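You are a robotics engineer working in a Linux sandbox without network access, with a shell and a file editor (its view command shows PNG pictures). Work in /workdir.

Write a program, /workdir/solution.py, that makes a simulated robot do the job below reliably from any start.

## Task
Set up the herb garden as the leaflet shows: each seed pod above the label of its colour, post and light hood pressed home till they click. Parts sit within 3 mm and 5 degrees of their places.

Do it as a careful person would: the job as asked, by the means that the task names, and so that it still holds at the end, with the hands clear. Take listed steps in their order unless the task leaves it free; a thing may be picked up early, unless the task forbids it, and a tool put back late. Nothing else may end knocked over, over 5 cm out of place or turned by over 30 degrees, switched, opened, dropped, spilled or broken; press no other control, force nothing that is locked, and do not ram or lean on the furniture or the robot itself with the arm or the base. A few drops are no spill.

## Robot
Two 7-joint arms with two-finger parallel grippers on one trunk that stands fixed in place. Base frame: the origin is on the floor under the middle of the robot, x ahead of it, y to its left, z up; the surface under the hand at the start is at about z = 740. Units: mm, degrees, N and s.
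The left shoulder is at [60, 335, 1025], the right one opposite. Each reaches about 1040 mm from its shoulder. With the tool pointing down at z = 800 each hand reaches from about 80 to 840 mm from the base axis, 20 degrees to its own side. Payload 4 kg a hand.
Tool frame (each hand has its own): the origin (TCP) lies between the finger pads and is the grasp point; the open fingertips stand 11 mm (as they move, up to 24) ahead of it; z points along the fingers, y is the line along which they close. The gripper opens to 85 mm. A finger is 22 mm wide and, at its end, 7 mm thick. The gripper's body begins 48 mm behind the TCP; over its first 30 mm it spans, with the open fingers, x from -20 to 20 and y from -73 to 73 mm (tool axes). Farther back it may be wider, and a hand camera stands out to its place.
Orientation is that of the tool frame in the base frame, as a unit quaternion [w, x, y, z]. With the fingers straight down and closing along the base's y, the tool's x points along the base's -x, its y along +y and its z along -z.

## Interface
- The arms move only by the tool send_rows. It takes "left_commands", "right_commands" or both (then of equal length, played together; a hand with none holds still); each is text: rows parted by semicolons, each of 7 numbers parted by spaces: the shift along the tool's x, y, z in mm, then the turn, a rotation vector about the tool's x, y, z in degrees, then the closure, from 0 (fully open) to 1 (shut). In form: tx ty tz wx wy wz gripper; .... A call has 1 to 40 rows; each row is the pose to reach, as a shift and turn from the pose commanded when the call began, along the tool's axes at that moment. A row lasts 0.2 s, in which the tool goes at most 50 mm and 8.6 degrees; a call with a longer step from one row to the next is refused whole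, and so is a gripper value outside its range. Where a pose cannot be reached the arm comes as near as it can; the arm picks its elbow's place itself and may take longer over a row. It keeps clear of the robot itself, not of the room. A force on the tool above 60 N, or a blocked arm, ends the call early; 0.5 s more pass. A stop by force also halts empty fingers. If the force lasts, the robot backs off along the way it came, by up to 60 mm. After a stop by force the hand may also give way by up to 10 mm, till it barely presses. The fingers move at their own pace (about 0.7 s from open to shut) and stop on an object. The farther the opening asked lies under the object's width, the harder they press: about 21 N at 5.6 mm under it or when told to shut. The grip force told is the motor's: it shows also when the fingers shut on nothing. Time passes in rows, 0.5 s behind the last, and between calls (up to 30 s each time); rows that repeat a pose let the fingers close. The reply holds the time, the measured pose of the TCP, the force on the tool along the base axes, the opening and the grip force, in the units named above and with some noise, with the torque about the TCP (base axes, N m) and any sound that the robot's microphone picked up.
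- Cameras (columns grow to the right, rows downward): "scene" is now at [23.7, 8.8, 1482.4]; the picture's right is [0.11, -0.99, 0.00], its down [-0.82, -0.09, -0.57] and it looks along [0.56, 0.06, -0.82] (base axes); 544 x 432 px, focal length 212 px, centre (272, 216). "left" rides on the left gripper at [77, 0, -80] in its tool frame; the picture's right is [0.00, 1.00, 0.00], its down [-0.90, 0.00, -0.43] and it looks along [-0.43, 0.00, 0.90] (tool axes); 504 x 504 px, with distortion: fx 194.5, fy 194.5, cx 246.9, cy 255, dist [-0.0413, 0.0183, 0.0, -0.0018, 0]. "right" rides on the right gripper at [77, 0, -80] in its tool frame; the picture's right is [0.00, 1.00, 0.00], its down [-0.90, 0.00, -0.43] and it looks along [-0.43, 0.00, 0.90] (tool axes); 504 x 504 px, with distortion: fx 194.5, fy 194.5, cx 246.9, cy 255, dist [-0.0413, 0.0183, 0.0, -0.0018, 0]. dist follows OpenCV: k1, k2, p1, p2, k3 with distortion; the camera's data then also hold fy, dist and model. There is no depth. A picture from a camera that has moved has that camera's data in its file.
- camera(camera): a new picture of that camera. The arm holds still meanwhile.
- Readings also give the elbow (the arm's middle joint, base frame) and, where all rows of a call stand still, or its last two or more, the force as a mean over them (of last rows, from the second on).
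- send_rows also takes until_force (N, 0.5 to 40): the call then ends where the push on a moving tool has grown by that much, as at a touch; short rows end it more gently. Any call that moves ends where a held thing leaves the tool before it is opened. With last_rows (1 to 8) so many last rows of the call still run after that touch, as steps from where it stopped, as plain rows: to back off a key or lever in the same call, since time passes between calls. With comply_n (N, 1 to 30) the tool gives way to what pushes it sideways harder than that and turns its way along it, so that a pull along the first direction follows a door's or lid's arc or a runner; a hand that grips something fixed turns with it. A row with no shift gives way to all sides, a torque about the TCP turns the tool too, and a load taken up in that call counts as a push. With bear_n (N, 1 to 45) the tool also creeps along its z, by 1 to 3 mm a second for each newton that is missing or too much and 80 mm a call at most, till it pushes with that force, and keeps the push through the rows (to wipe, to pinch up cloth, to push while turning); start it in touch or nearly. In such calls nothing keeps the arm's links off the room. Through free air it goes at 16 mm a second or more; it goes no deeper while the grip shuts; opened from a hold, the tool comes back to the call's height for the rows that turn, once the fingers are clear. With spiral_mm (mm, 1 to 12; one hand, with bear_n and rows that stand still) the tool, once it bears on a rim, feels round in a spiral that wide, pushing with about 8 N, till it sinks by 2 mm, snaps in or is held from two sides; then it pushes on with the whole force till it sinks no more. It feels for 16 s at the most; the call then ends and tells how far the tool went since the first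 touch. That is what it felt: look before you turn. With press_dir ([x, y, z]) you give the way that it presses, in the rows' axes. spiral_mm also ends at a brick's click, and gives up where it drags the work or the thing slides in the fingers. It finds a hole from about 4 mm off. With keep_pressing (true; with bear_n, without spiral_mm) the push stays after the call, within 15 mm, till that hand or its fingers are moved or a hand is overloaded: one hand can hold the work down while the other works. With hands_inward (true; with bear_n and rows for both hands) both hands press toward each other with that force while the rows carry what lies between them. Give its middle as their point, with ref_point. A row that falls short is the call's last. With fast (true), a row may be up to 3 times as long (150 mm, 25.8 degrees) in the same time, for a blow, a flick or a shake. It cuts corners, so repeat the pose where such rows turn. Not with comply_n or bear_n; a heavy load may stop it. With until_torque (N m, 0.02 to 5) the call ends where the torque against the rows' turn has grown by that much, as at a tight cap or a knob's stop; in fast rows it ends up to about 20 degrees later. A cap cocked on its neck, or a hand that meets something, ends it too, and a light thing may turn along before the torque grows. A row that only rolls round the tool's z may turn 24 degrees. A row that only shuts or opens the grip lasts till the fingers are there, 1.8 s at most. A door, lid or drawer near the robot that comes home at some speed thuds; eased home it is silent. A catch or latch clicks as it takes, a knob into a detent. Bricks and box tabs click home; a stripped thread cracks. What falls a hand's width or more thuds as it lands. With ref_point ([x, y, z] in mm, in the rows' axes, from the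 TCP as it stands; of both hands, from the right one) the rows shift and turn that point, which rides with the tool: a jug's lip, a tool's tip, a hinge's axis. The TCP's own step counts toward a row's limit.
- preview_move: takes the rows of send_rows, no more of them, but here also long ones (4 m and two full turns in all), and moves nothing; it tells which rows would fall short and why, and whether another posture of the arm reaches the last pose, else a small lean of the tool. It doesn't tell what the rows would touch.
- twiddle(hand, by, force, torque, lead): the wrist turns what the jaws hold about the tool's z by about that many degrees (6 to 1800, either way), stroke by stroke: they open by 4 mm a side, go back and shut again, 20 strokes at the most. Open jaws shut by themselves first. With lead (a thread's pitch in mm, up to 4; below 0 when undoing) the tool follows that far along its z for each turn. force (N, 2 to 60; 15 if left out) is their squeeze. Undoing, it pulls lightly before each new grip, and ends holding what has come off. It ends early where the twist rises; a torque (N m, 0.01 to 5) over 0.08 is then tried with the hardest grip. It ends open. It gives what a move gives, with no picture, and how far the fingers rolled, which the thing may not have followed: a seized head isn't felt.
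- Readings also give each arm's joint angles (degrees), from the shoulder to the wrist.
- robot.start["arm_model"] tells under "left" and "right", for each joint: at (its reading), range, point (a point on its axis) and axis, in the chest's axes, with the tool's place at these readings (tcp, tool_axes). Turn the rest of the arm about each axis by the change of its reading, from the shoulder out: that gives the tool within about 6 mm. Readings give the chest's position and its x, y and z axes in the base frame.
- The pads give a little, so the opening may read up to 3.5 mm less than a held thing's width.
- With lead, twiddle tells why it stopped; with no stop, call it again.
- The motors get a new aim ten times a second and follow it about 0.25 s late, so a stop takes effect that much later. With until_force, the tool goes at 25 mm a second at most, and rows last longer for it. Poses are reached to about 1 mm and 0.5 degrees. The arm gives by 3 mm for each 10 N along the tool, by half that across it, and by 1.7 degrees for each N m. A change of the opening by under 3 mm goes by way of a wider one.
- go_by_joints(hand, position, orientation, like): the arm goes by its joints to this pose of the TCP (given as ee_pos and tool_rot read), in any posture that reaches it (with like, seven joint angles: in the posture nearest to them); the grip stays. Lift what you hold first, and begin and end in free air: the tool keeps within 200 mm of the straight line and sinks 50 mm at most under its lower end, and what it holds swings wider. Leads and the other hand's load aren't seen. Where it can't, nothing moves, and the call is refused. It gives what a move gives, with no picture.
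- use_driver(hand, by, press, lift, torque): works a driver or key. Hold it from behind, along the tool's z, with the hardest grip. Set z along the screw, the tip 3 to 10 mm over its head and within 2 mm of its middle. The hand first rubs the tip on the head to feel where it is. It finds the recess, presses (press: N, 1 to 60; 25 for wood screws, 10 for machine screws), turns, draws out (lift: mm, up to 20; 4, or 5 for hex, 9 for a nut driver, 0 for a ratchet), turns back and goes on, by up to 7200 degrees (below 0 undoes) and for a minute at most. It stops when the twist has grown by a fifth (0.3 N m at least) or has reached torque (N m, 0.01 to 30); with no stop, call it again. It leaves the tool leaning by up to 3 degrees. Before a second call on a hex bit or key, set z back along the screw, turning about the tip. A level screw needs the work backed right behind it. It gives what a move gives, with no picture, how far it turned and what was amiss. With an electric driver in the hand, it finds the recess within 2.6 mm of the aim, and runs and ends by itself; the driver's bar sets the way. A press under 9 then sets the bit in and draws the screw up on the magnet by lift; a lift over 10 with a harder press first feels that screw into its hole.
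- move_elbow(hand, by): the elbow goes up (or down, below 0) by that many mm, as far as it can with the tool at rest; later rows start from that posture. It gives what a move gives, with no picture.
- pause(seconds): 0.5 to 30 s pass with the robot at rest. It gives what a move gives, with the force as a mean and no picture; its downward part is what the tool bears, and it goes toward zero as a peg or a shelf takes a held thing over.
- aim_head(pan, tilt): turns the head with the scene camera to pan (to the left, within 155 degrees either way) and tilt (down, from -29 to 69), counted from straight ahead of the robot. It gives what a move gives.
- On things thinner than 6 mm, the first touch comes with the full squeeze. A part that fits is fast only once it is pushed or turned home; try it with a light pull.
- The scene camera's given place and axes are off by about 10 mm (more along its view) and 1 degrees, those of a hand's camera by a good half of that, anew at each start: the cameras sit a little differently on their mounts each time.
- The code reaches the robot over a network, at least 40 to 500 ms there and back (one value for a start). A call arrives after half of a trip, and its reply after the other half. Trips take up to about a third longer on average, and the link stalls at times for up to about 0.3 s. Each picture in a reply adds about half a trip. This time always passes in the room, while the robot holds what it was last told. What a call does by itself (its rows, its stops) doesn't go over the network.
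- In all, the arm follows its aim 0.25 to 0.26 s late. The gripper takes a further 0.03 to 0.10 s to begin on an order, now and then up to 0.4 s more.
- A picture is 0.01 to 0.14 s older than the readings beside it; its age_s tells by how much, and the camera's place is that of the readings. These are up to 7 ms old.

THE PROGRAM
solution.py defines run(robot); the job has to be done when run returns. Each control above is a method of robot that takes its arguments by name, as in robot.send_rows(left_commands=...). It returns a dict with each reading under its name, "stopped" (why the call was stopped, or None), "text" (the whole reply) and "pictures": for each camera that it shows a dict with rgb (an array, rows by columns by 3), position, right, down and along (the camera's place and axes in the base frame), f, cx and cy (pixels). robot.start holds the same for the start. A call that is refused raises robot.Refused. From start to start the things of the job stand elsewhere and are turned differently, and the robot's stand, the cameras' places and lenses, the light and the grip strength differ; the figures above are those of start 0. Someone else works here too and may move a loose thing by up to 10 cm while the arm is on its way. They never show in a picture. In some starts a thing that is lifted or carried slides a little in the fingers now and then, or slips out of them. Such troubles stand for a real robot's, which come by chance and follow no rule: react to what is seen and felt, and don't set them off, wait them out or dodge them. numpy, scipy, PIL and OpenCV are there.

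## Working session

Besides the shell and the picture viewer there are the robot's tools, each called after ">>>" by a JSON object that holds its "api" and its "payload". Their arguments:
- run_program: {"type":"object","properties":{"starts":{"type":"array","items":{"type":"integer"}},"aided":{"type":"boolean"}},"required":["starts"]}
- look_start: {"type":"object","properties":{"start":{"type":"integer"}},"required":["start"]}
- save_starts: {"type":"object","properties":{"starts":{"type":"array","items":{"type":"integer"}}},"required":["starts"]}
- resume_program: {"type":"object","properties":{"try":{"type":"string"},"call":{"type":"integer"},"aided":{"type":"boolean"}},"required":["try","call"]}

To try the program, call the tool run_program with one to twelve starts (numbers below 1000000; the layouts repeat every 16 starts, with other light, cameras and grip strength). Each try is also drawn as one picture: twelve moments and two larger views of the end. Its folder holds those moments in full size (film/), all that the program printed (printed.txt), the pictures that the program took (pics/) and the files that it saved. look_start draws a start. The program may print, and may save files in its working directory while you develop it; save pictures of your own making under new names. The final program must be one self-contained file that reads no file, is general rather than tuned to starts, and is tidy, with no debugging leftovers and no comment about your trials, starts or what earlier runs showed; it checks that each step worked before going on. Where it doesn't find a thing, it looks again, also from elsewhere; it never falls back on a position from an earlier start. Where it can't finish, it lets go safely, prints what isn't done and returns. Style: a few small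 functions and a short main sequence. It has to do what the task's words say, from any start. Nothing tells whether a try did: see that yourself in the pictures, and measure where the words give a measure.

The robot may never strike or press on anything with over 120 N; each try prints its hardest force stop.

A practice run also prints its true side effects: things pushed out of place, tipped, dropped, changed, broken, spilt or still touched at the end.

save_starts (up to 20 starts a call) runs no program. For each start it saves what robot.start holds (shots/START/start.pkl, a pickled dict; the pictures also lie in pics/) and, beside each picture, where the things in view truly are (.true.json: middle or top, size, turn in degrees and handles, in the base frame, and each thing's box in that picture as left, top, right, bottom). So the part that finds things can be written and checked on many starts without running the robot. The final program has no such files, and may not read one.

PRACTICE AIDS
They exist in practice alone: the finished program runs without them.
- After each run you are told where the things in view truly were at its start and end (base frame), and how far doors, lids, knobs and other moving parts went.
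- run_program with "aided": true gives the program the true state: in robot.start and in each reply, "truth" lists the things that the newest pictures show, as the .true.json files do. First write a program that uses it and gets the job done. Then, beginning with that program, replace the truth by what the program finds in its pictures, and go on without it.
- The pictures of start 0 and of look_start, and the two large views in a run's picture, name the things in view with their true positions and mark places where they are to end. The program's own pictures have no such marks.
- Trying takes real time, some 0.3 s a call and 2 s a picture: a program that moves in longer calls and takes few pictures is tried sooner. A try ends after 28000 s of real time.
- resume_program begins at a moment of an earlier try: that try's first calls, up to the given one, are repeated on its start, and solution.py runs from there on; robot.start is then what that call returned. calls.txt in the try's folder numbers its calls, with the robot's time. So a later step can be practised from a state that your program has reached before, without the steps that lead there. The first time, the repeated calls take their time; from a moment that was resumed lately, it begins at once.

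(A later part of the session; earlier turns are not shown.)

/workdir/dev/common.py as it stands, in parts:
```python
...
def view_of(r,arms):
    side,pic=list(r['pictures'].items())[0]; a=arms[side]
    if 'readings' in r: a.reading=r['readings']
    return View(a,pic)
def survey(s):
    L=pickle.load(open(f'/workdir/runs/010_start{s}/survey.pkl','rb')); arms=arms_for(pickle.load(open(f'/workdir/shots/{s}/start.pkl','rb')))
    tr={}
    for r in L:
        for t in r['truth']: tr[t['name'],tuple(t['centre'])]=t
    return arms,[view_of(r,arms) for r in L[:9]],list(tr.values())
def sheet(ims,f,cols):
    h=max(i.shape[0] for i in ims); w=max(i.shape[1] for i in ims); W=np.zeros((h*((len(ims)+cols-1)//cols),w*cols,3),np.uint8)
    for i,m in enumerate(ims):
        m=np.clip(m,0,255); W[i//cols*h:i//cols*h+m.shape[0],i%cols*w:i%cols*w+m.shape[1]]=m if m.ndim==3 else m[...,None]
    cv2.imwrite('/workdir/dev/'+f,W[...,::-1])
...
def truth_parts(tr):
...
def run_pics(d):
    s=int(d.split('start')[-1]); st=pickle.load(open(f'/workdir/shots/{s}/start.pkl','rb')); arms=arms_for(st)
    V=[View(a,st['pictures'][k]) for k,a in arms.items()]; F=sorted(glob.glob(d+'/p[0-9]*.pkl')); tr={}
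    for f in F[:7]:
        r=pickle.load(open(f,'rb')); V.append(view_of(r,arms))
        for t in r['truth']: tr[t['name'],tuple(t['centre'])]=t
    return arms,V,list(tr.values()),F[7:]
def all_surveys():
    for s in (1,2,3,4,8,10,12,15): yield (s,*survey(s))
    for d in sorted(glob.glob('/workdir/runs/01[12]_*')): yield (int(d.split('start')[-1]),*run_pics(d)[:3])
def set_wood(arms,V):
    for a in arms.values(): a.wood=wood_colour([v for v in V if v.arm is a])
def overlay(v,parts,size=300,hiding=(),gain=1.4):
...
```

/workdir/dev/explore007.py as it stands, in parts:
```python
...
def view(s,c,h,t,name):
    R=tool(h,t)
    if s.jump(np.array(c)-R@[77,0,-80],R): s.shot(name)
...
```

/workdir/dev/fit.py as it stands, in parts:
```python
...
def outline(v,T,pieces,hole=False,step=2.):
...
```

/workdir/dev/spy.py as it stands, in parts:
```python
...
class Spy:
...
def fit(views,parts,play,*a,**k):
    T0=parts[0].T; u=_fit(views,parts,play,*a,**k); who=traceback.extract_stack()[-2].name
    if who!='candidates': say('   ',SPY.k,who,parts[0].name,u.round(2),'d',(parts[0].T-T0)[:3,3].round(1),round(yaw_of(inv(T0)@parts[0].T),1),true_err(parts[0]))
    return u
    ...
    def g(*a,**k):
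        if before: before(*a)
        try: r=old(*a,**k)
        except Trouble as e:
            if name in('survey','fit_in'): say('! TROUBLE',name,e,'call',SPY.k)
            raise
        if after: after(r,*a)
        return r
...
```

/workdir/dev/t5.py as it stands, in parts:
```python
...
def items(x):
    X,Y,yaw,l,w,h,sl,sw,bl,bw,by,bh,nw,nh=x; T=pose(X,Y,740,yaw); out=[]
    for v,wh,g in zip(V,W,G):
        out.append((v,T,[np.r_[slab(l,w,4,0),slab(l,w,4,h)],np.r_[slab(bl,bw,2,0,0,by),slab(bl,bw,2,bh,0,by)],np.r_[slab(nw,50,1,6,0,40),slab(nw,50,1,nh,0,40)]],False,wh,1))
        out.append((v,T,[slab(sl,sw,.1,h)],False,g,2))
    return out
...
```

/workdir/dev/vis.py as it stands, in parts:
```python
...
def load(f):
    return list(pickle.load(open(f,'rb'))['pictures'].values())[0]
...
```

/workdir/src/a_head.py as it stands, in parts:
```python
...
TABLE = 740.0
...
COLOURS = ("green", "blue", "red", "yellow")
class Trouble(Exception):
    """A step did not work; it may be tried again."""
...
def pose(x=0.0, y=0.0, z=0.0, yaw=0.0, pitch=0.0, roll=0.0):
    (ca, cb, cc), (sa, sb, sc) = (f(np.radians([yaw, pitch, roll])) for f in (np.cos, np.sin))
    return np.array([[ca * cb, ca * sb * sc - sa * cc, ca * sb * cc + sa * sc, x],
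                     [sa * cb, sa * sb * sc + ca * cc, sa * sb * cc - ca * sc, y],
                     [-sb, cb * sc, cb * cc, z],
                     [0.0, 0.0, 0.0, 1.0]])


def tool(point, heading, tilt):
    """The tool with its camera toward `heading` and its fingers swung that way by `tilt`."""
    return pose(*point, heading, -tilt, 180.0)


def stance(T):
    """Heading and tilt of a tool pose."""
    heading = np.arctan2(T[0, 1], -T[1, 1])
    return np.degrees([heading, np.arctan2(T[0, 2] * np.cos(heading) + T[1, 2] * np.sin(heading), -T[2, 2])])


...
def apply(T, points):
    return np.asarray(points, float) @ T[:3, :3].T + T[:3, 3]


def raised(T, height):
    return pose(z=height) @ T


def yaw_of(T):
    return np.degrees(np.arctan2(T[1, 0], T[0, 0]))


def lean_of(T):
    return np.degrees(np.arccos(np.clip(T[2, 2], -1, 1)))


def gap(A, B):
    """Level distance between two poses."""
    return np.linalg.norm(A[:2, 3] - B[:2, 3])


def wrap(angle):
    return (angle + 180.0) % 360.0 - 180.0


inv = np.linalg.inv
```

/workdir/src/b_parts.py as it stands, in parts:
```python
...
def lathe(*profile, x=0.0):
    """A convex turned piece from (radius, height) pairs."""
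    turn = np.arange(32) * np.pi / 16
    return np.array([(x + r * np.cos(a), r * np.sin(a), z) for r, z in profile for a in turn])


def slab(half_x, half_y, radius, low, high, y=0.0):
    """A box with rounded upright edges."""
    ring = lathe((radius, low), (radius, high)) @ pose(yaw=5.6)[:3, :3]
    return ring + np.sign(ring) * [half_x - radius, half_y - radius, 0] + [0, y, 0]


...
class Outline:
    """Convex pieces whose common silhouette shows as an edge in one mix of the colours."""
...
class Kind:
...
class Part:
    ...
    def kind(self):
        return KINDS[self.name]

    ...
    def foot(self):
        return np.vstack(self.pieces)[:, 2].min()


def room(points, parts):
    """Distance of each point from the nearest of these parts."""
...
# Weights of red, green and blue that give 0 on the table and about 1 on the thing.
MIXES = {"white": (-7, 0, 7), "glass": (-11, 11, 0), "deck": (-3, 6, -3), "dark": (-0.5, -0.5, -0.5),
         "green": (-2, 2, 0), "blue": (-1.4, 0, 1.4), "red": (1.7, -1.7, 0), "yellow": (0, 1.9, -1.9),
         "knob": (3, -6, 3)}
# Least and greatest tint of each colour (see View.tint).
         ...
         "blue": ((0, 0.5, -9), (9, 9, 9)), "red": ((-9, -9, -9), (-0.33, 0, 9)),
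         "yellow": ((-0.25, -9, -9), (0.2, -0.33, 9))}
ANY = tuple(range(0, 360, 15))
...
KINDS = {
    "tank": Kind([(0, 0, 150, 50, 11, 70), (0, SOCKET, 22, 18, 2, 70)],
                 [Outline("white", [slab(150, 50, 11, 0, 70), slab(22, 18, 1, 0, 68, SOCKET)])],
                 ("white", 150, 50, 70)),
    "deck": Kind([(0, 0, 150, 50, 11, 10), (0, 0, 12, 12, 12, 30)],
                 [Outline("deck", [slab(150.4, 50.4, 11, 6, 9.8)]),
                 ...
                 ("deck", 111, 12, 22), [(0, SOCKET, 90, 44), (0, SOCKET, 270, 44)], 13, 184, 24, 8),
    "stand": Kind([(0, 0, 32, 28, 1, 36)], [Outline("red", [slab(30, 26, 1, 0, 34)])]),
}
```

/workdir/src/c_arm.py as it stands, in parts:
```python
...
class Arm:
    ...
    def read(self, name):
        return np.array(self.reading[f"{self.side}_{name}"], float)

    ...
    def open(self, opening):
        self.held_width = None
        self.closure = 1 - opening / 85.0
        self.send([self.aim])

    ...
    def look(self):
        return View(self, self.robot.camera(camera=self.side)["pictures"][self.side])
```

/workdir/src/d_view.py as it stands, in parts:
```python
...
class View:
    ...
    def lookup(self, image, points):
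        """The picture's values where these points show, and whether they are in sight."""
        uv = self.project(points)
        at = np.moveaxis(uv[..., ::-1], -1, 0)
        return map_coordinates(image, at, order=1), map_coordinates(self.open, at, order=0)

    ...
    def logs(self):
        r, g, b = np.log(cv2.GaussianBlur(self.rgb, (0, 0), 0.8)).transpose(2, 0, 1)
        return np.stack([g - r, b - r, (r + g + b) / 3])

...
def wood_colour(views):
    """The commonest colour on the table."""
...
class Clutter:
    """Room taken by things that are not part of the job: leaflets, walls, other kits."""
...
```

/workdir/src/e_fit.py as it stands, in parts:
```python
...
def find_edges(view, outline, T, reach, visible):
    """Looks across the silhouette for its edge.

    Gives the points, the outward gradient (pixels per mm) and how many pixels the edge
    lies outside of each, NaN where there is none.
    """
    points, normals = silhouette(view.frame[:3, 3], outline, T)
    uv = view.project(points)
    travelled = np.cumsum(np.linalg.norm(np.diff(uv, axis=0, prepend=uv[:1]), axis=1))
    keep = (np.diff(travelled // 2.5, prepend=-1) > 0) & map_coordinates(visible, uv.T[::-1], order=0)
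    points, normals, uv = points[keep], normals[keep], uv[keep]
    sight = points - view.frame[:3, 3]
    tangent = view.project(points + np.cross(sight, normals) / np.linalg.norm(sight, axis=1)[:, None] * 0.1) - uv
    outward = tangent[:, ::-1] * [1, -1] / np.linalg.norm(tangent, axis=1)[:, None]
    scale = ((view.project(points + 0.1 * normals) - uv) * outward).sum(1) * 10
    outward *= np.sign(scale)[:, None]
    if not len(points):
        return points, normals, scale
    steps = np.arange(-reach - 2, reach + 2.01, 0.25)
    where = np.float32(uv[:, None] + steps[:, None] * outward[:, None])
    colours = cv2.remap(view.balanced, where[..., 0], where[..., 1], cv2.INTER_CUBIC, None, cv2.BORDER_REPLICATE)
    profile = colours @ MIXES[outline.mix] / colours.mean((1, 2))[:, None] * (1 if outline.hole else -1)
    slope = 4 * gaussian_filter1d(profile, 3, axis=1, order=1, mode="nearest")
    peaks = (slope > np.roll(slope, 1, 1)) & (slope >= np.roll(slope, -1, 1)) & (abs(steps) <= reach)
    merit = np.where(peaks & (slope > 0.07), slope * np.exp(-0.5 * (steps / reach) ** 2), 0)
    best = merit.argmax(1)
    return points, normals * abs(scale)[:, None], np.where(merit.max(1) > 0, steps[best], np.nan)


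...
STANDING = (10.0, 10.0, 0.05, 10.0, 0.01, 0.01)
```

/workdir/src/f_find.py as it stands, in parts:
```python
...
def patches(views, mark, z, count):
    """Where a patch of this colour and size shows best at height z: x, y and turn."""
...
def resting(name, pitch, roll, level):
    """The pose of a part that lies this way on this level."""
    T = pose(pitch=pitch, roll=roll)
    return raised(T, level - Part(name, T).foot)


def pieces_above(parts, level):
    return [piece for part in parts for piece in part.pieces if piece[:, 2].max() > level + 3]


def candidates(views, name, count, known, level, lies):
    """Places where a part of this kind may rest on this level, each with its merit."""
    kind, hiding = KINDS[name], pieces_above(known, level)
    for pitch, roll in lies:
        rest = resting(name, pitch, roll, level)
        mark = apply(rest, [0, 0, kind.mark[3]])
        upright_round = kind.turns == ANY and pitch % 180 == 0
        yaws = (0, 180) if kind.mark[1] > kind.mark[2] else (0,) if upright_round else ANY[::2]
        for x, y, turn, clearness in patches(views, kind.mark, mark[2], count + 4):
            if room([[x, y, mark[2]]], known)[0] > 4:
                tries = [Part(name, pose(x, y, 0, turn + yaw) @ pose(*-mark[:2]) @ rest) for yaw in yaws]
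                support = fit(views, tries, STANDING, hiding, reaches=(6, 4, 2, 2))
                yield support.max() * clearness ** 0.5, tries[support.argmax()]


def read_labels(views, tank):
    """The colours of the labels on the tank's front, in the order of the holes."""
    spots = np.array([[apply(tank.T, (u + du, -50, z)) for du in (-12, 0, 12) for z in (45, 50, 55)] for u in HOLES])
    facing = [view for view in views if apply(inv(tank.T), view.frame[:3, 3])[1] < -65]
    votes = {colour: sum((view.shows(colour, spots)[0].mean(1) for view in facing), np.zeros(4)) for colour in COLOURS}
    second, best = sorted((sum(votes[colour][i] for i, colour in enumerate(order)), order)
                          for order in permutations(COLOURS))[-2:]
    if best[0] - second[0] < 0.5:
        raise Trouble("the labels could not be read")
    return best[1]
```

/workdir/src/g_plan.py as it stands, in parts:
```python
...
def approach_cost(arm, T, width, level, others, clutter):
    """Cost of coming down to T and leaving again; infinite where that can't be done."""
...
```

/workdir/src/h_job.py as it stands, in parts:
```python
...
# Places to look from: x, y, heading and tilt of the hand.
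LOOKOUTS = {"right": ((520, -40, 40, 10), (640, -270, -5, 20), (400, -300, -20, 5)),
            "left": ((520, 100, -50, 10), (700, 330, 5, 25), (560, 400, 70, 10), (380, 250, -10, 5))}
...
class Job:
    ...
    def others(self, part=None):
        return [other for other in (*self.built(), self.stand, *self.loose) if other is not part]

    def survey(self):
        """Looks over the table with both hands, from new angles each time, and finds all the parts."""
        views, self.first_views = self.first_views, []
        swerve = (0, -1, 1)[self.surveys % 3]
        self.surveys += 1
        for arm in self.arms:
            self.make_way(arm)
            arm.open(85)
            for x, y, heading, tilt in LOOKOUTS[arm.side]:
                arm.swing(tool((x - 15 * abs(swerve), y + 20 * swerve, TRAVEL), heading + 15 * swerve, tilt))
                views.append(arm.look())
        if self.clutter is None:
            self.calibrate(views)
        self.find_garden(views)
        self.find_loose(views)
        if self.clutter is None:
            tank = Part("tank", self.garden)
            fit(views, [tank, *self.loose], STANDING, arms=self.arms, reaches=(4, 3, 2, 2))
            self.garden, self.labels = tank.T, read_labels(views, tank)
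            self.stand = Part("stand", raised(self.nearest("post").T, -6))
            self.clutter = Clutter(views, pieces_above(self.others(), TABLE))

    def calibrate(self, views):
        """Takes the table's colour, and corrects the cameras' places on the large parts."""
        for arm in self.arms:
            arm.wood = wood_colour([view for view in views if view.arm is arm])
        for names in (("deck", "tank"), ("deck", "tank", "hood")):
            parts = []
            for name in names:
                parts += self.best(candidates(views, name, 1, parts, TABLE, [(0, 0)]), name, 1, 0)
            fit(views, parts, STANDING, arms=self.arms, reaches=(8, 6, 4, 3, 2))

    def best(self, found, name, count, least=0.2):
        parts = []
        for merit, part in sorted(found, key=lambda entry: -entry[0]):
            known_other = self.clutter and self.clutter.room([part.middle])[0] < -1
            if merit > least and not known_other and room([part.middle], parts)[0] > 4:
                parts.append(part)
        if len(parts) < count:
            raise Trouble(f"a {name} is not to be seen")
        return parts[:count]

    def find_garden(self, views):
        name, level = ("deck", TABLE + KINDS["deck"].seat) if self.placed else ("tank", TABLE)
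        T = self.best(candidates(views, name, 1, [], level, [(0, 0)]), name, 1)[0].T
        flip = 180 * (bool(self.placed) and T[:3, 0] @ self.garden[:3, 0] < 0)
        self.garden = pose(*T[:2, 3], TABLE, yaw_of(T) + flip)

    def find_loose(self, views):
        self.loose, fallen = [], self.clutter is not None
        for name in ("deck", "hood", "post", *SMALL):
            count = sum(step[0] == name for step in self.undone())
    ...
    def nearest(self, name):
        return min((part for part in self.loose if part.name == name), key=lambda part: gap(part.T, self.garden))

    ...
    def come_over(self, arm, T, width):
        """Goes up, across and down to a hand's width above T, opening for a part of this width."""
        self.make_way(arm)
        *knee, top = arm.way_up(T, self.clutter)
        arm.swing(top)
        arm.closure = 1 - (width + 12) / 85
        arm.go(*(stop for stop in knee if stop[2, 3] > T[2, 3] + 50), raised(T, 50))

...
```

```bash
cd /workdir && python3 - <<'EOF'
p='src/h_job.py'; s=open(p).read()
a=s.index("        if self.clutter is None:\n            self.calibrate(views)"); b=s.index("    def best(self")
s=s[:a]+'''        if self.clutter is None:
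            self.calibrate(views)
        self.find_garden(views)
        self.find_loose(views)
        if self.clutter is None:
            self.stand = Part("stand", raised(self.nearest("post").T, -6))
            self.clutter = Clutter(views, pieces_above(self.others(), TABLE))
        if self.labels is None:
            self.labels = read_labels(views, self.garden) or self.look_at_labels(views)

    def calibrate(self, views):
        """Takes the table's colour and corrects the cameras' places, on more and more of the parts."""
        for arm in self.arms:
            arm.wood = wood_colour([view for view in views if view.arm is arm])
        for names in (("deck", "tank"), ("deck", "tank", "hood"), ("deck", "tank", "hood", *COLOURS, "pot")):
            parts = []
            for name in names:
                count = 4 if name == "pot" else 1
                parts += self.best(candidates(views, name, count, parts, TABLE, [(0, 0)]), name, count, 0)
            fit(views, parts, STANDING, arms=self.arms, reaches=(8, 6, 4, 3, 2, 2))

    def look_at_labels(self, views):
        """Takes the camera round to the tank's front until the labels can be read."""
        def cost(option):
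            arm, T = option
            eye = apply(inv(self.garden) @ T, [77, 0, -80])
            return approach_cost(arm, T, 73, TABLE, self.others(), self.clutter) + abs(eye[1] + 190) / 40

        for u in (0, -70, 70):
            options = [(arm, tool(apply(self.garden, (u, y, 200)), heading, tilt)) for arm in self.arms
                       for y in (-50, -80, -110) for heading in ANY for tilt in (0, 15)]
            arm, T = min(options, key=cost)
            if cost((arm, T)) < np.inf:
                self.come_over(arm, T, 73)
                views.append(arm.look())
                if labels := read_labels(views, self.garden):
                    return labels
        raise Trouble("the labels can't be read")

'''+s[b:]
open(p,'w').write(s)
p='src/f_find.py'; s=open(p).read()
s=s.replace("def read_labels(views, tank):","def read_labels(views, garden):").replace("apply(tank.T, (u","apply(garden, (u").replace("inv(tank.T)","inv(garden)")
s=s.replace('''    if best[0] - second[0] < 0.5:
        raise Trouble("the labels could not be read")
    return best[1]''','''    return best[1] if best[0] - second[0] > 0.8 else None''').replace("in the order of the holes.","in the order of the holes, if they are plain.")
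open(p,'w').write(s)
EOF
cat > dev/sv.py <<'EOF'
from common import *
np.set_printoptions(suppress=True,linewidth=220,precision=1)
LOOKOUTS.update(left=(),right=())
def job_for(arms,V):
    j=Job.__new__(Job); j.arms=[arms['right'],arms['left']]; j.garden=j.clutter=j.labels=j.stand=None; j.loose=[]; j.placed=[]; j.surveys=0
    j.first_views=list(V); j.make_way=lambda a:None
    def co(arm,T,w): j.note=(arm.side,T[:3,3].round(),stance(T).round(),apply(inv(j.garden)@T,[77,0,-80]).round()); raise Trouble('look')
    j.come_over=co; j.note=''
    for a in j.arms: a.open=lambda w:None
    try: j.survey()
    except Trouble as e:
        if str(e)!='look': raise
    del j.make_way,j.come_over
    for a in j.arms: del a.open
    return j
if __name__=='__main__':
  for s,arms,V,tr in all_surveys():
    if s%2!=int(sys.argv[1]): continue
    t0=time.time(); j=job_for(arms,V)
    P=truth_parts(tr); err=sorted([(round(min(gap(p.T,q.T)+(abs(wrap(len(p.kind.turns)*yaw_of(inv(p.T)@q.T)))/3 if len(p.kind.turns)<3 else 0) for q in j.others() if q.name==p.name),1).item(),p.name) for p in P])[-3:]
    print(s,err,j.labels==COLOURS,j.note,round(time.time()-t0),flush=True)
    pickle.dump((j.garden,[(p.name,p.T) for p in j.loose],j.stand.T,j.clutter.taken,j.clutter.field,[(a.camera_fix,a.wood) for a in j.arms]),open(f'job{s}.pkl','wb'))
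EOF
cd dev; export OMP_NUM_THREADS=1 OPENBLAS_NUM_THREADS=1; (timeout 550 python3 sv.py 0 > o0.txt 2>&1 & timeout 550 python3 sv.py 1 > o1.txt 2>&1; wait); cat o0.txt o1.txt
```

```text
Traceback (most recent call last):
  File "/workdir/dev/sv.py", line 19, in <module>
    t0=time.time(); j=job_for(arms,V)
                      ~~~~~~~^^^^^^^^
  File "/workdir/dev/sv.py", line 10, in job_for
    try: j.survey()
         ~~~~~~~~^^
  File "/workdir/src/h_job.py", line 54, in survey
    self.find_loose(views)
    ~~~~~~~~~~~~~~~^^^^^^^
  File "/workdir/src/h_job.py", line 115, in find_loose
    self.loose += self.best(found, name, count)
                  ~~~~~~~~~^^^^^^^^^^^^^^^^^^^^
  File "/workdir/src/h_job.py", line 97, in best
    raise Trouble(f"a {name} is not to be seen")
common.Trouble: a post is not to be seen
1 [(1.9, 'dome'), (2.8, 'deck'), (37.7, 'post')] True  21
3 [(2.8, 'hood'), (3.9, 'deck'), (5.4, 'post')] True  21
15 [(2.0, 'dome'), (2.2, 'post'), (3.3, 'deck')] True  20
17 [(1.5, 'pot'), (2.8, 'deck'), (9.0, 'post')] True  20
19 [(2.4, 'red'), (2.9, 'hood'), (3.8, 'deck')] True  21
23 [(1.3, 'green'), (2.3, 'post'), (2.5, 'deck')] True  19
37 [(2.7, 'dome'), (2.7, 'post'), (4.8, 'deck')] True  19
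41 [(3.0, 'dome'), (3.1, 'post'), (3.7, 'deck')] True  20
43 [(2.7, 'post'), (3.7, 'dome'), (4.0, 'dome')] True  20
```

```bash
cd /workdir/dev && cat > t19.py <<'EOF'
from common import *
np.set_printoptions(suppress=True,linewidth=220,precision=2)
ims=[]
for s,arms,V,tr in all_surveys():
    if s not in(1,2,3,8,12,17): continue
    set_wood(arms,V); P=truth_parts(tr); fit(V,[p for p in truth_parts(tr) if p.name!='post'],STANDING,arms=list(arms.values()),reaches=(8,5,3,2))
    p=[p for p in P if p.name=='post'][0]; row=[]
    for v in V:
        if v.lookup(v.logs[0],apply(p.T,[[0,0,165]]))[1][0] or v.lookup(v.logs[0],apply(p.T,[[0,0,20]]))[1][0]: row.append(overlay(v,[p,Part('stand',raised(p.T,-6))],250))
    ims+=(row+[np.zeros((250,250,3))]*6)[:6]
    tries=[Part('post',p.T@pose(yaw=y)) for y in range(0,360,30)]; u=fit(V,tries,STANDING,reaches=(6,4,2,2)); print(s,u,np.round([yaw_of(inv(p.T)@q.T) for q in tries]))
    print([ (round(m,2),(inv(p.T)@q.T)[:2,3].round(),round(yaw_of(inv(p.T)@q.T))) for m,q in candidates(V,'post',1,[],746,[(0,0)])])
    d=[p for p in P if p.name=='deck'][0]; m,q=max(candidates(V,'deck',1,[],740,[(0,0)]),key=lambda e:e[0]); print('deck',(inv(d.T)@q.T)[:3,3],yaw_of(inv(d.T)@q.T))
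sheet(ims,'a.png',6)
EOF
python3 t19.py
```

```text
1 [0.43 0.38 0.3  0.39 0.35 0.32 0.37 0.28 0.34 0.38 0.33 0.45] [  -0.   17.   63.  106.  113.  140.  178. -146. -118. -105.  -69.   -7.]
[(np.float64(0.32), array([-1., -1.]), -1), (np.float64(0.22), array([274.,  -3.]), 174), (np.float64(0.07), array([-484.,  -63.]), -72), (np.float64(0.16), array([263., -47.]), -171), (np.float64(0.09), array([-406.,  -12.]), 142)]
deck [ 0.44  3.11 -5.95] -179.93690327296687
2 [0.53 0.47 0.41 0.41 0.38 0.39 0.35 0.34 0.35 0.39 0.43 0.44] [   1.    8.   71.  103.  119.  144. -174. -145. -117.  -95.  -61.  -14.]
[(np.float64(0.17), array([250.,  29.]), -173), (np.float64(0.07), array([-500., -109.]), 36), (np.float64(0.13), array([-383.,  -63.]), -24), (np.float64(0.32), array([-0., -2.]), 1), (np.float64(0.07), array([-521., -496.]), 70)]
deck [-1.3   1.95 -5.94] -179.89462138443858
3 [0.48 0.48 0.43 0.45 0.43 0.35 0.23 0.33 0.29 0.32 0.33 0.49] [  -1.    4.   76.   77.  112.  153. -167. -155. -108.  -99.  -58.   -2.]
[(np.float64(0.18), array([189.,  22.]), 3), (np.float64(0.1), array([189., -20.]), -137), (np.float64(0.07), array([-604., -187.]), -86), (np.float64(0.1), array([-355.,  -81.]), -30), (np.float64(0.31), array([ 2., -0.]), 1)]
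deck [-0.52  4.09 -5.94] -179.7585543434338
8 [0.46 0.47 0.28 0.29 0.34 0.43 0.45 0.38 0.37 0.26 0.34 0.47] [   1.    1.   62.   99.  121.  170.  180. -174. -116.  -73.  -66.   -1.]
[(np.float64(0.18), array([191., -46.]), 167), (np.float64(0.32), array([-1.,  1.]), 0), (np.float64(0.12), array([  68., -108.]), 3), (np.float64(0.08), array([-528.,  177.]), -107), (np.float64(0.07), array([-176.,  226.]), 70)]
deck [-1.53  4.22 -5.95] 0.01075911031077281
12 [0.54 0.45 0.47 0.47 0.36 0.36 0.41 0.42 0.46 0.43 0.46 0.5 ] [   1.   13.   80.   90.  108.  145.  179. -159. -111. -103.  -73.   -6.]
[(np.float64(0.2), array([238., -52.]), -178), (np.float64(0.13), array([237., -92.]), 61), (np.float64(0.34), array([ 1., -2.]), 1), (np.float64(0.09), array([-352., -153.]), 18), (np.float64(0.06), array([-496., -177.]), 18)]
deck [ 0.72  4.18 -5.95] -179.99238340656868
17 [0.43 0.38 0.38 0.4  0.36 0.31 0.39 0.3  0.35 0.37 0.36 0.41] [   0.   17.   73.  104.  114.  140.  178. -147. -117. -104.  -63.  -13.]
[(np.float64(0.34), array([ 0., -1.]), 3), (np.float64(0.19), array([271.,  -5.]), 171), (np.float64(0.17), array([264., -47.]), -1), (np.float64(0.09), array([-401.,  -14.]), 160), (np.float64(0.07), array([-402.,   81.]), 55)]
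deck [ 0.04  2.97 -5.95] 0.005249627595604022
```

View /workdir/dev/a.png

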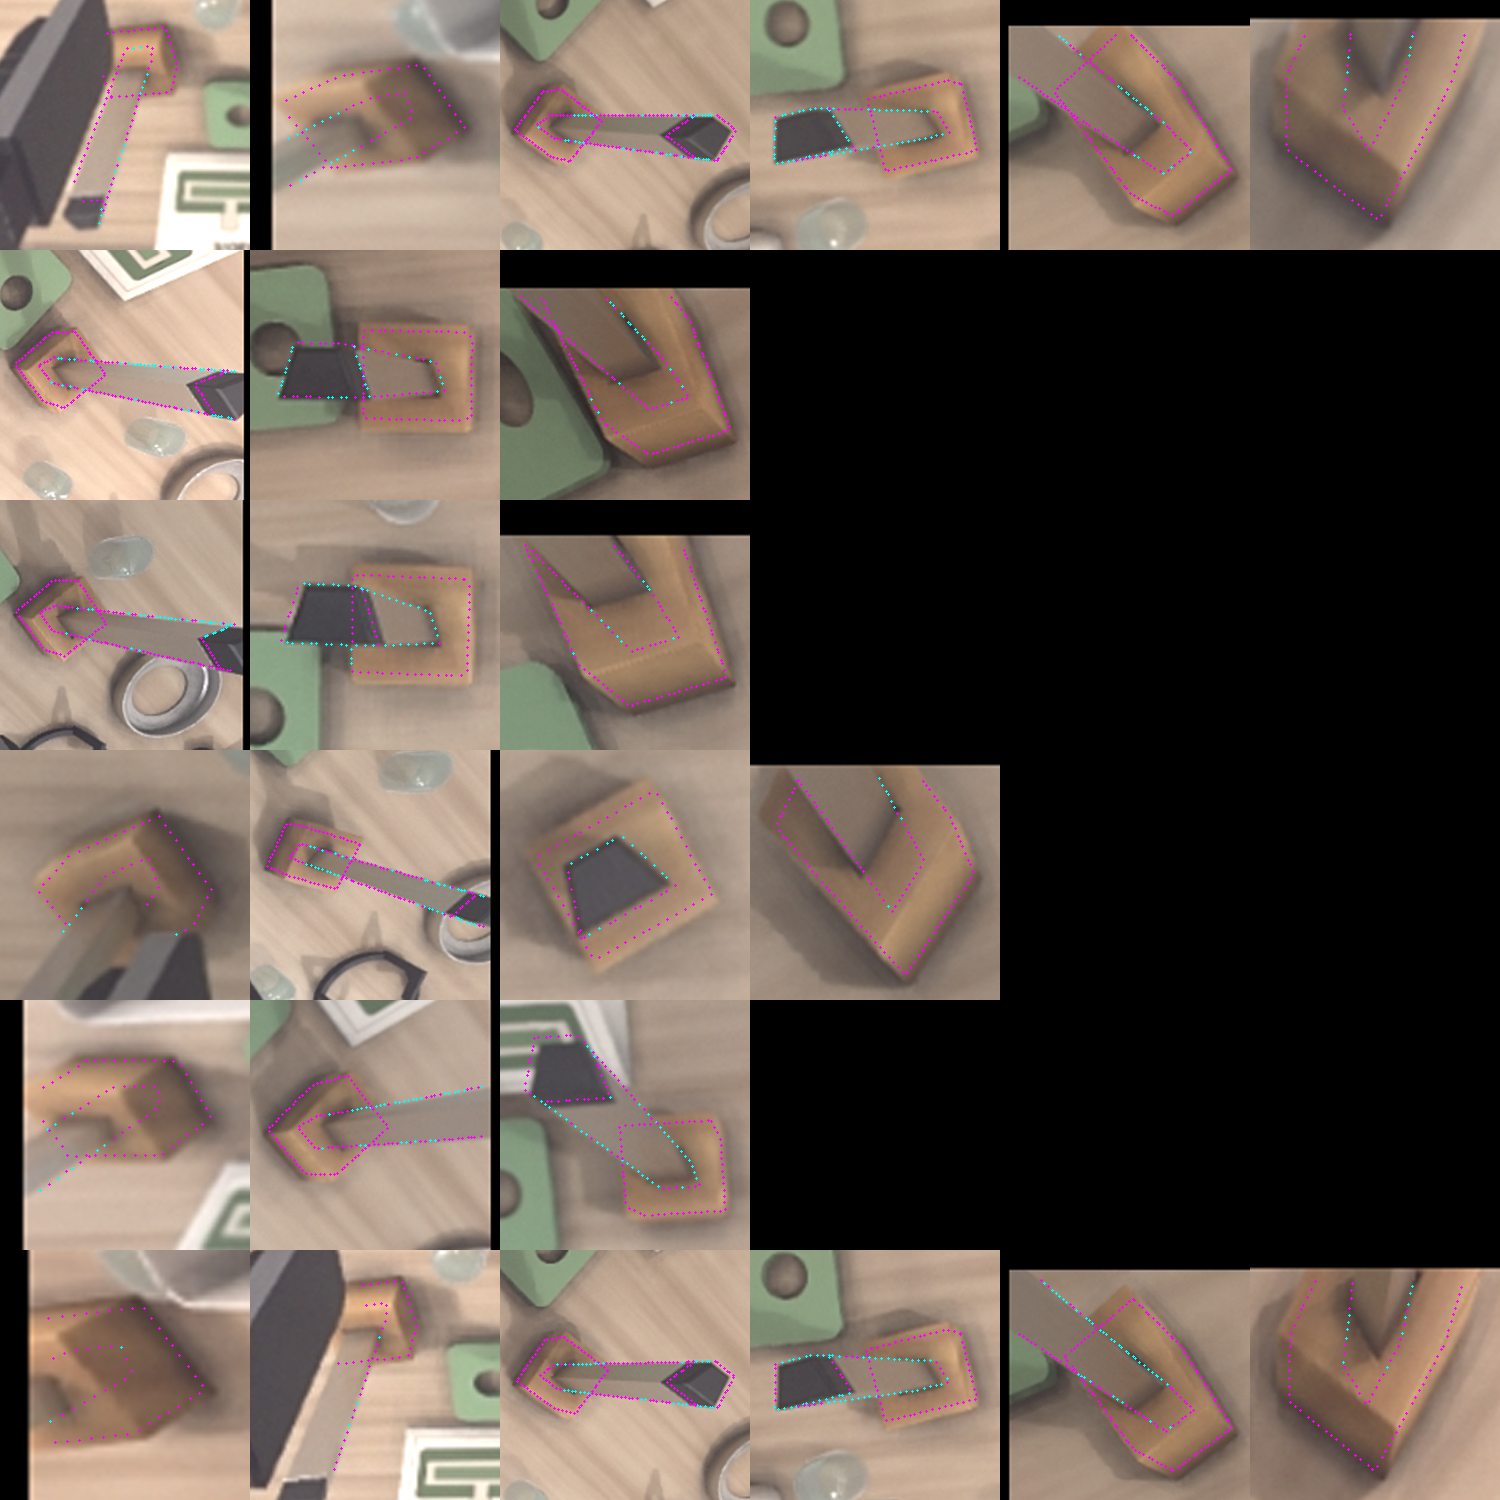

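```bash
cd /workdir && python3 - <<'EOF'
p='src/b_parts.py'; s=open(p).read()
s=s.replace("return np.vstack(self.pieces)[:, 2].min()","return min(self.T[2, 3], np.vstack(self.pieces)[:, 2].min())")
s=s.replace('''Kind([(0, 0, 32, 28, 1, 36)], [Outline("red", [slab(30, 26, 1, 0, 34)])]),''','''Kind([(0, 0, 31, 29, 1, 36)], [Outline("orange", [slab(30.5, 28.5, 1, 0, 35)])], ("orange", 30, 30, 30)),''')
s=s.replace('''"knob": (3, -6, 3)}''','''"knob": (3, -6, 3), "orange": (5, 0, -5)}''')
s=s.replace('''(0.2, -0.33, 9))}''','''(0.2, -0.33, 9)), "orange": ((-0.2, -0.33, -0.9), (-0.03, -0.09, 0.2))}''')
open(p,'w').write(s)
p='src/f_find.py'; s=open(p).read()
a=s.index("def candidates"); b=s.index("def read_labels")
s=s[:a]+'''def best_lie(views, name, x, y, turn, rest, hiding=()):
    """Fits a part with its mark near x, y in every turn; gives the best one and its support."""
    kind = KINDS[name]
    mark = apply(rest, [0, 0, kind.mark[3]])
    spinning = kind.turns == ANY and abs(rest[2, 2]) > 0.99
    yaws = (0, 180) if kind.mark[1] > kind.mark[2] else (0,) if spinning else ANY[::2]
    tries = [Part(name, pose(x, y, 0, turn + yaw) @ pose(*-mark[:2]) @ rest) for yaw in yaws]
    support = fit(views, tries, STANDING, hiding, reaches=(7, 4, 3, 2))
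    return support.max(), tries[support.argmax()]


def candidates(views, name, count, known, level=TABLE, lies=((0, 0),)):
    """Places where a part of this kind may rest on this level, each with its merit."""
    mark = KINDS[name].mark
    for rest in (resting(name, *lie, level) for lie in lies):
        z = apply(rest, [0, 0, mark[3]])[2]
        for x, y, turn, clearness in patches(views, mark, z, count + 4):
            if room([[x, y, z]], known)[0] > 4:
                support, part = best_lie(views, name, x, y, turn, rest, pieces_above(known, max(level, z - 35)))
                yield support * clearness ** 0.5, part


'''+s[b:]
open(p,'w').write(s)
EOF
cd dev; cat > t19.py <<'EOF'
from common import *
np.set_printoptions(suppress=True,linewidth=220,precision=2)
ims=[]
for d in sorted(glob.glob('/workdir/runs/01[12]_*')):
    arms,V,tr,F=run_pics(d); set_wood(arms,V); P=truth_parts(tr); fit(V,[p for p in truth_parts(tr) if p.name!='post'],STANDING,arms=list(arms.values()),reaches=(8,5,3,2))
    p=[p for p in P if p.name=='post'][0]
    C=sorted(candidates(V,'stand',1,[q for q in P if q is not p]),key=lambda e:-e[0])
    print(d[-2:],[(float(round(m,2)),(inv(p.T)@q.T)[:2,3].round(1),round(yaw_of(inv(p.T)@q.T))) for m,q in C[:2]])
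    u,q=best_lie(V,'post',*C[0][1].T[:2,3],yaw_of(C[0][1].T),pose(z=746)); print('   far',round(u,2),round(yaw_of(inv(p.T)@q.T)))
    for f in F:
        if 'post_look' in f:
            v=view_of(pickle.load(open(f,'rb')),arms)
            tries=[Part('post',p.T@pose(2,-1,yaw=y+10)) for y in range(0,360,30)]; u=fit([v],tries,STANDING,reaches=(7,4,3,2)); print('   ',u,np.round([yaw_of(inv(p.T)@q.T) for q in tries]))
            ims.append(overlay(v,[tries[u.argmax()],C[0][1]],300))
sheet(ims,'a.png',5)
EOF
python3 t19.py
```

```text
17 [(0.31, array([-0.8, -3.6]), -179), (0.11, array([ -1.1, -32.3]), 177)]
   far 0.43 0
    [0.85 0.55 0.41 0.48 0.38 0.62 0.59 0.38 0.47 0.33 0.42 0.85] [   0.   10.   72.  108.  120.  177.  178. -146. -109.  -83.  -69.   -0.]
19 [(0.34, array([ 0.3, -1.7]), 180)]
   far 0.49 0
    [0.88 0.47 0.45 0.32 0.34 0.61 0.62 0.45 0.45 0.41 0.43 0.88] [  -0.   17.   72.  104.  123.  178.  179. -166.  -97.  -79.  -64.   -1.]
23 [(0.26, array([-1.7,  0.4]), 90), (0.13, array([  1.4, -32.5]), -179)]
   far 0.59 0
    [0.77 0.35 0.36 0.45 0.38 0.22 0.35 0.38 0.54 0.42 0.39 0.8 ] [   1.   24.   68.  109.  117.  148. -177. -134. -110.  -74.  -48.   -1.]
24 [(0.29, array([ 2. , -2.5]), -178), (0.12, array([ -0.9, -37.6]), 168)]
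   far 0.51 0
    [0.81 0.78 0.35 0.35 0.41 0.51 0.53 0.32 0.36 0.41 0.26 0.79] [   1.    2.   88.   91.  111. -179. -176. -156. -111.  -72.  -53.    0.]
32 [(0.24, array([ 0.6, -2.8]), 180), (0.07, array([-25., -14.]), -138)]
   far 0.48 -1
    [0.88 0.55 0.42 0.37 0.42 0.46 0.51 0.41 0.3  0.41 0.24 0.88] [   0.   11.   76.   84.  109. -180. -176. -146. -121.  -72.  -42.   -0.]
34 [(0.04, array([-19.5, -33.3]), 145)]
   far 0.12 178
    [0.77 0.49 0.43 0.37 0.34 0.48 0.51 0.3  0.32 0.44 0.43 0.76] [  -0.   13.   72.  106.  120.  175.  179. -157. -110.  -73.  -71.   -1.]
36 [(0.12, array([ -1.5, -20.3]), 179)]
   far 0.28 143
    [0.84 0.84 0.51 0.47 0.46 0.59 0.62 0.49 0.41 0.44 0.34 0.81] [   0.    1.   87.   91.  110. -179. -176. -163. -121.  -71.  -34.   -1.]
37 [(0.15, array([  0.7, -20.8]), 178)]
   far 0.21 -61
    [0.88 0.32 0.35 0.46 0.42 0.52 0.49 0.33 0.3  0.43 0.32 0.87] [   0.   33.   92.  107.  109. -180. -176. -142. -128.  -71.  -65.   -0.]
38 [(0.25, array([3.6, 0.9]), 92), (0.1, array([  2.2, -37.9]), -177)]
   far 0.59 0
    [0.79 0.83 0.29 0.36 0.42 0.58 0.53 0.36 0.48 0.46 0.37 0.83] [   1.    2.   88.   91.  112. -178. -175. -150. -108.  -71.  -67.   -0.]
41 [(0.26, array([-1.3, -1.6]), -179), (0.09, array([-38.5,   0.1]), 89)]
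   far 0.56 0
42 [(0.11, array([  2.6, -30.8]), 87)]
   far 0.26 -114
43 [(0.33, array([-4.4, -0.8]), 90)]
   far 0.74 0
    [0.79 0.31 0.41 0.49 0.46 0.28 0.42 0.32 0.59 0.5  0.28 0.81] [   1.   25.   70.  108.  112.  140. -177. -127. -109.  -71.  -53.   -0.]
```

View /workdir/dev/a.png

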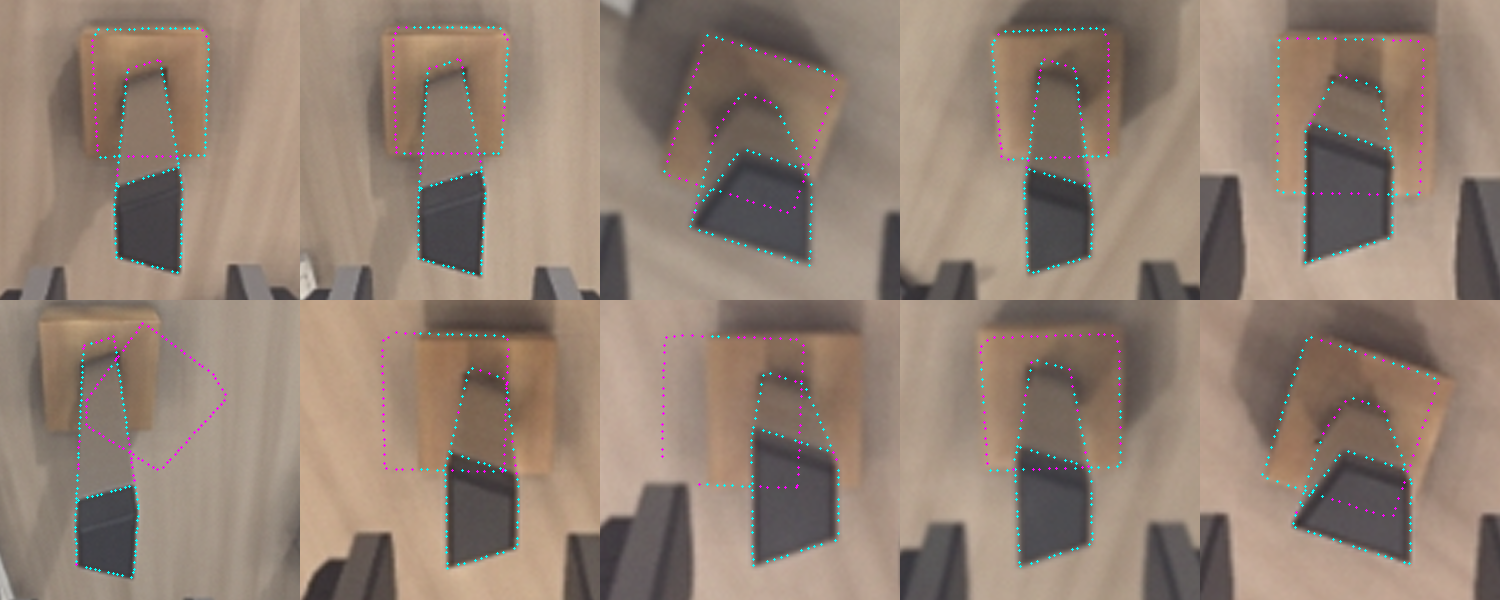

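```bash
cd /workdir && python3 - <<'EOF'
p='src/b_parts.py'; s=open(p).read()
s=s.replace('''Kind([(0, 0, 31, 29, 1, 36)], [Outline("orange", [slab(30.5, 28.5, 1, 0, 35)])], ("orange", 30, 30, 30)),''','''Kind([(0, 0, 36, 36, 20, 36)], [Outline("red", [lathe((42, 0), (42, 36))])]),''')
s=s.replace(''', "orange": (5, 0, -5)}''','}').replace(''', "orange": ((-0.2, -0.33, -0.9), (-0.03, -0.09, 0.2))}''','}')
s=s.replace('"glass": (-11, 11, 0),','"glass": ((-11, 11, 0), (5, -10, 5)),')
open(p,'w').write(s)
p='src/e_fit.py'; s=open(p).read()
s=s.replace('''    profile = colours @ MIXES[outline.mix] / colours.mean((1, 2))[:, None] * (1 if outline.hole else -1)
    slope = 4 * gaussian_filter1d(profile, 3, axis=1, order=1, mode="nearest")
''','''    profile = colours @ np.atleast_2d(MIXES[outline.mix]).T / colours.mean((1, 2), keepdims=True)
    slope = (gaussian_filter1d(profile, 3, axis=1, order=1, mode="nearest") * (4 if outline.hole else -4)).max(2)
''')
open(p,'w').write(s)
p='src/h_job.py'; s=open(p).read()
s=s.replace('((520, -40, 40, 10), (640, -270, -5, 20),','((520, -40, 40, 10), (600, -130, -30, 15), (640, -270, -5, 20),')
s=s.replace("parts, TABLE, [(0, 0)])","parts)").replace("[], level, [(0, 0)])","[], level)")
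open(p,'w').write(s)
EOF
cd dev; cat > t20.py <<'EOF'
from common import *
import collections
np.set_printoptions(suppress=True,linewidth=200,precision=2)
E=collections.defaultdict(list); ims=[]
def near(P,name,pt): 
    c=[p for p in P if p.name==name]
    return min(c,key=lambda p:np.linalg.norm(p.middle-pt)) if c else None
PLAY=(2,2,2,2,3,3)
for d in sorted(glob.glob('/workdir/runs/01[12]_*')):
    arms,V,tr,F=run_pics(d); set_wood(arms,V); P=truth_parts(tr)
    fit(V,P,STANDING,arms=list(arms.values()),reaches=(8,5,3,2,2))
    for f in F:
        r=pickle.load(open(f,'rb')); tag=r['tag']; n=r['part']
        if tag!='after': continue
        v=view_of(r,arms); T=truth_parts(r['truth']); p=near(T,n,v.tool[:3,3]); g=near(T,'deck',v.tool[:3,3])
        if g is None or p is None: continue
        G0=g.T.copy(); hide=[x for q in T if q is not g and q.T[2,3]>750 for x in q.pieces]; ug=fit([v],[g],(3,3,.05,1.5,.01,.01),hide,reaches=(7,4,2,2))[0]
        def test(n,S,key):
            q=Part(n,S.copy()); u=fit([v],[q],PLAY,reaches=(5,3,2,2))[0]; E[key].append([u,ug,*(q.middle-Part(n,S).middle),lean_of(q.T)]); return q
        k='pod' if n in COLOURS else n
        if n=='deck': S=g.T
        else: S=g.T@inv(G0)@p.T; S[2,3]=740+p.kind.seat
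        q=test(n,S,k if p.raw['tilt']<3 else k+' tilted')
        if p.raw['tilt']>=3: print(f[-35:],p.raw['tilt'],p.raw['centre'],np.array(E[k+' tilted'][-1]))
        if d.endswith('32'): ims.append(overlay(v,[q],250))
        nxt={'deck':'pot','pot':'red','pod':'dome'}.get(k)
        if nxt: test(nxt,g.T@pose(47 if n=='deck' else (inv(g.T)@S)[0,3],0,KINDS[nxt].seat-64),'no '+nxt)
        if k=='pot': test('green',g.T@pose((inv(g.T)@S)[0,3],0,50.5-64),'no green'); test('blue',g.T@pose((inv(g.T)@S)[0,3],0,50.5-64),'no blue')
for k,v in E.items(): v=np.array(v); print(k,len(v),'\n  min ',v.min(0),'\n  mean',v.mean(0),'\n  max ',v.max(0))
sheet(ims,'a.png',5)
EOF
python3 t20.py
```

```text
runs/011_start17/p024_pot_after.pkl 19 [421.0, 23.0, 823.0] [0.37 0.93 1.11 0.14 0.44 2.37]
runs/011_start17/p030_pot_after.pkl 19 [515.0, 23.0, 824.0] [0.42 0.97 0.19 1.57 0.92 2.01]
runs/012_start36/p017_pot_after.pkl 19 [371.0, 126.0, 824.0] [ 0.42  0.91 -1.67  1.1   1.71  1.81]
runs/012_start38/p027_pot_after.pkl 18 [550.0, -68.0, 824.0] [ 0.38  0.94 -0.99  1.83  0.72  0.66]
deck 12 
  min  [ 0.93  0.91 -0.22 -0.23 -0.68  0.02] 
  mean [ 0.95  0.95 -0.06 -0.05 -0.13  0.33] 
  max  [0.97 0.97 0.01 0.11 0.61 0.57]
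no pot 12 
  min  [ 0.09  0.91 -3.73 -4.23 -2.08  0.42] 
  mean [ 0.3   0.95  1.14  0.04 -0.68  1.29] 
  max  [0.55 0.97 3.86 2.47 0.5  1.93]
pot 43 
  min  [ 0.62  0.83 -0.49 -1.09 -0.25  0.11] 
  mean [ 0.8   0.93  0.26 -0.13  0.77  1.89] 
  max  [0.94 0.98 1.15 1.01 2.29 4.3 ]
no red 47 
  min  [ 0.12  0.83 -1.98 -3.82 -2.31  0.05] 
  mean [ 0.26  0.93  0.89 -0.81 -0.26  1.89] 
  max  [0.4  0.98 2.86 3.18 1.17 4.57]
no green 47 
  min  [ 0.08  0.83 -4.38 -3.82 -1.04  0.16] 
  mean [ 0.16  0.93  0.83 -0.99 -0.41  1.26] 
  max  [0.27 0.98 3.41 3.26 1.29 2.87]
no blue 47 
  min  [ 0.08  0.83 -4.38 -3.82 -1.04  0.16] 
  mean [ 0.16  0.93  0.84 -1.   -0.41  1.25] 
  max  [0.27 0.98 3.41 3.16 1.29 2.87]
pot tilted 4 
  min  [ 0.37  0.91 -1.67  0.14  0.44  0.66] 
  mean [ 0.4   0.94 -0.34  1.16  0.95  1.71] 
  max  [0.42 0.97 1.11 1.83 1.71 2.37]
pod 42 
  min  [ 0.17  0.9  -2.51 -1.68 -0.26  0.21] 
  mean [ 0.56  0.95 -0.16 -0.04  0.71  2.85] 
  max  [0.9  0.98 1.63 1.7  2.22 6.53]
no dome 42 
  min  [ 0.26  0.9  -2.63 -2.35 -1.47  0.23] 
  mean [ 0.5   0.95  0.51 -0.12 -0.3   1.23] 
  max  [0.58 0.98 2.69 3.53 0.64 2.74]
dome 40 
  min  [ 0.72  0.89 -0.7  -1.15  0.24  0.55] 
  mean [0.86 0.95 0.52 0.49 2.01 2.61] 
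  max  [0.94 0.97 2.3  2.07 3.28 4.27]
post 10 
  min  [ 0.51  0.9  -3.49 -2.46 -1.64  0.28] 
  mean [ 0.59  0.94 -0.07  0.1  -0.36  1.48] 
  max  [0.68 0.96 2.75 2.1  0.16 2.65]
hood 10 
  min  [ 0.65  0.91 -0.88 -0.86 -0.82  0.23] 
  mean [ 0.8   0.95  0.21  0.11 -0.19  0.97] 
  max  [0.96 0.96 1.32 1.26 0.27 1.7 ]
```

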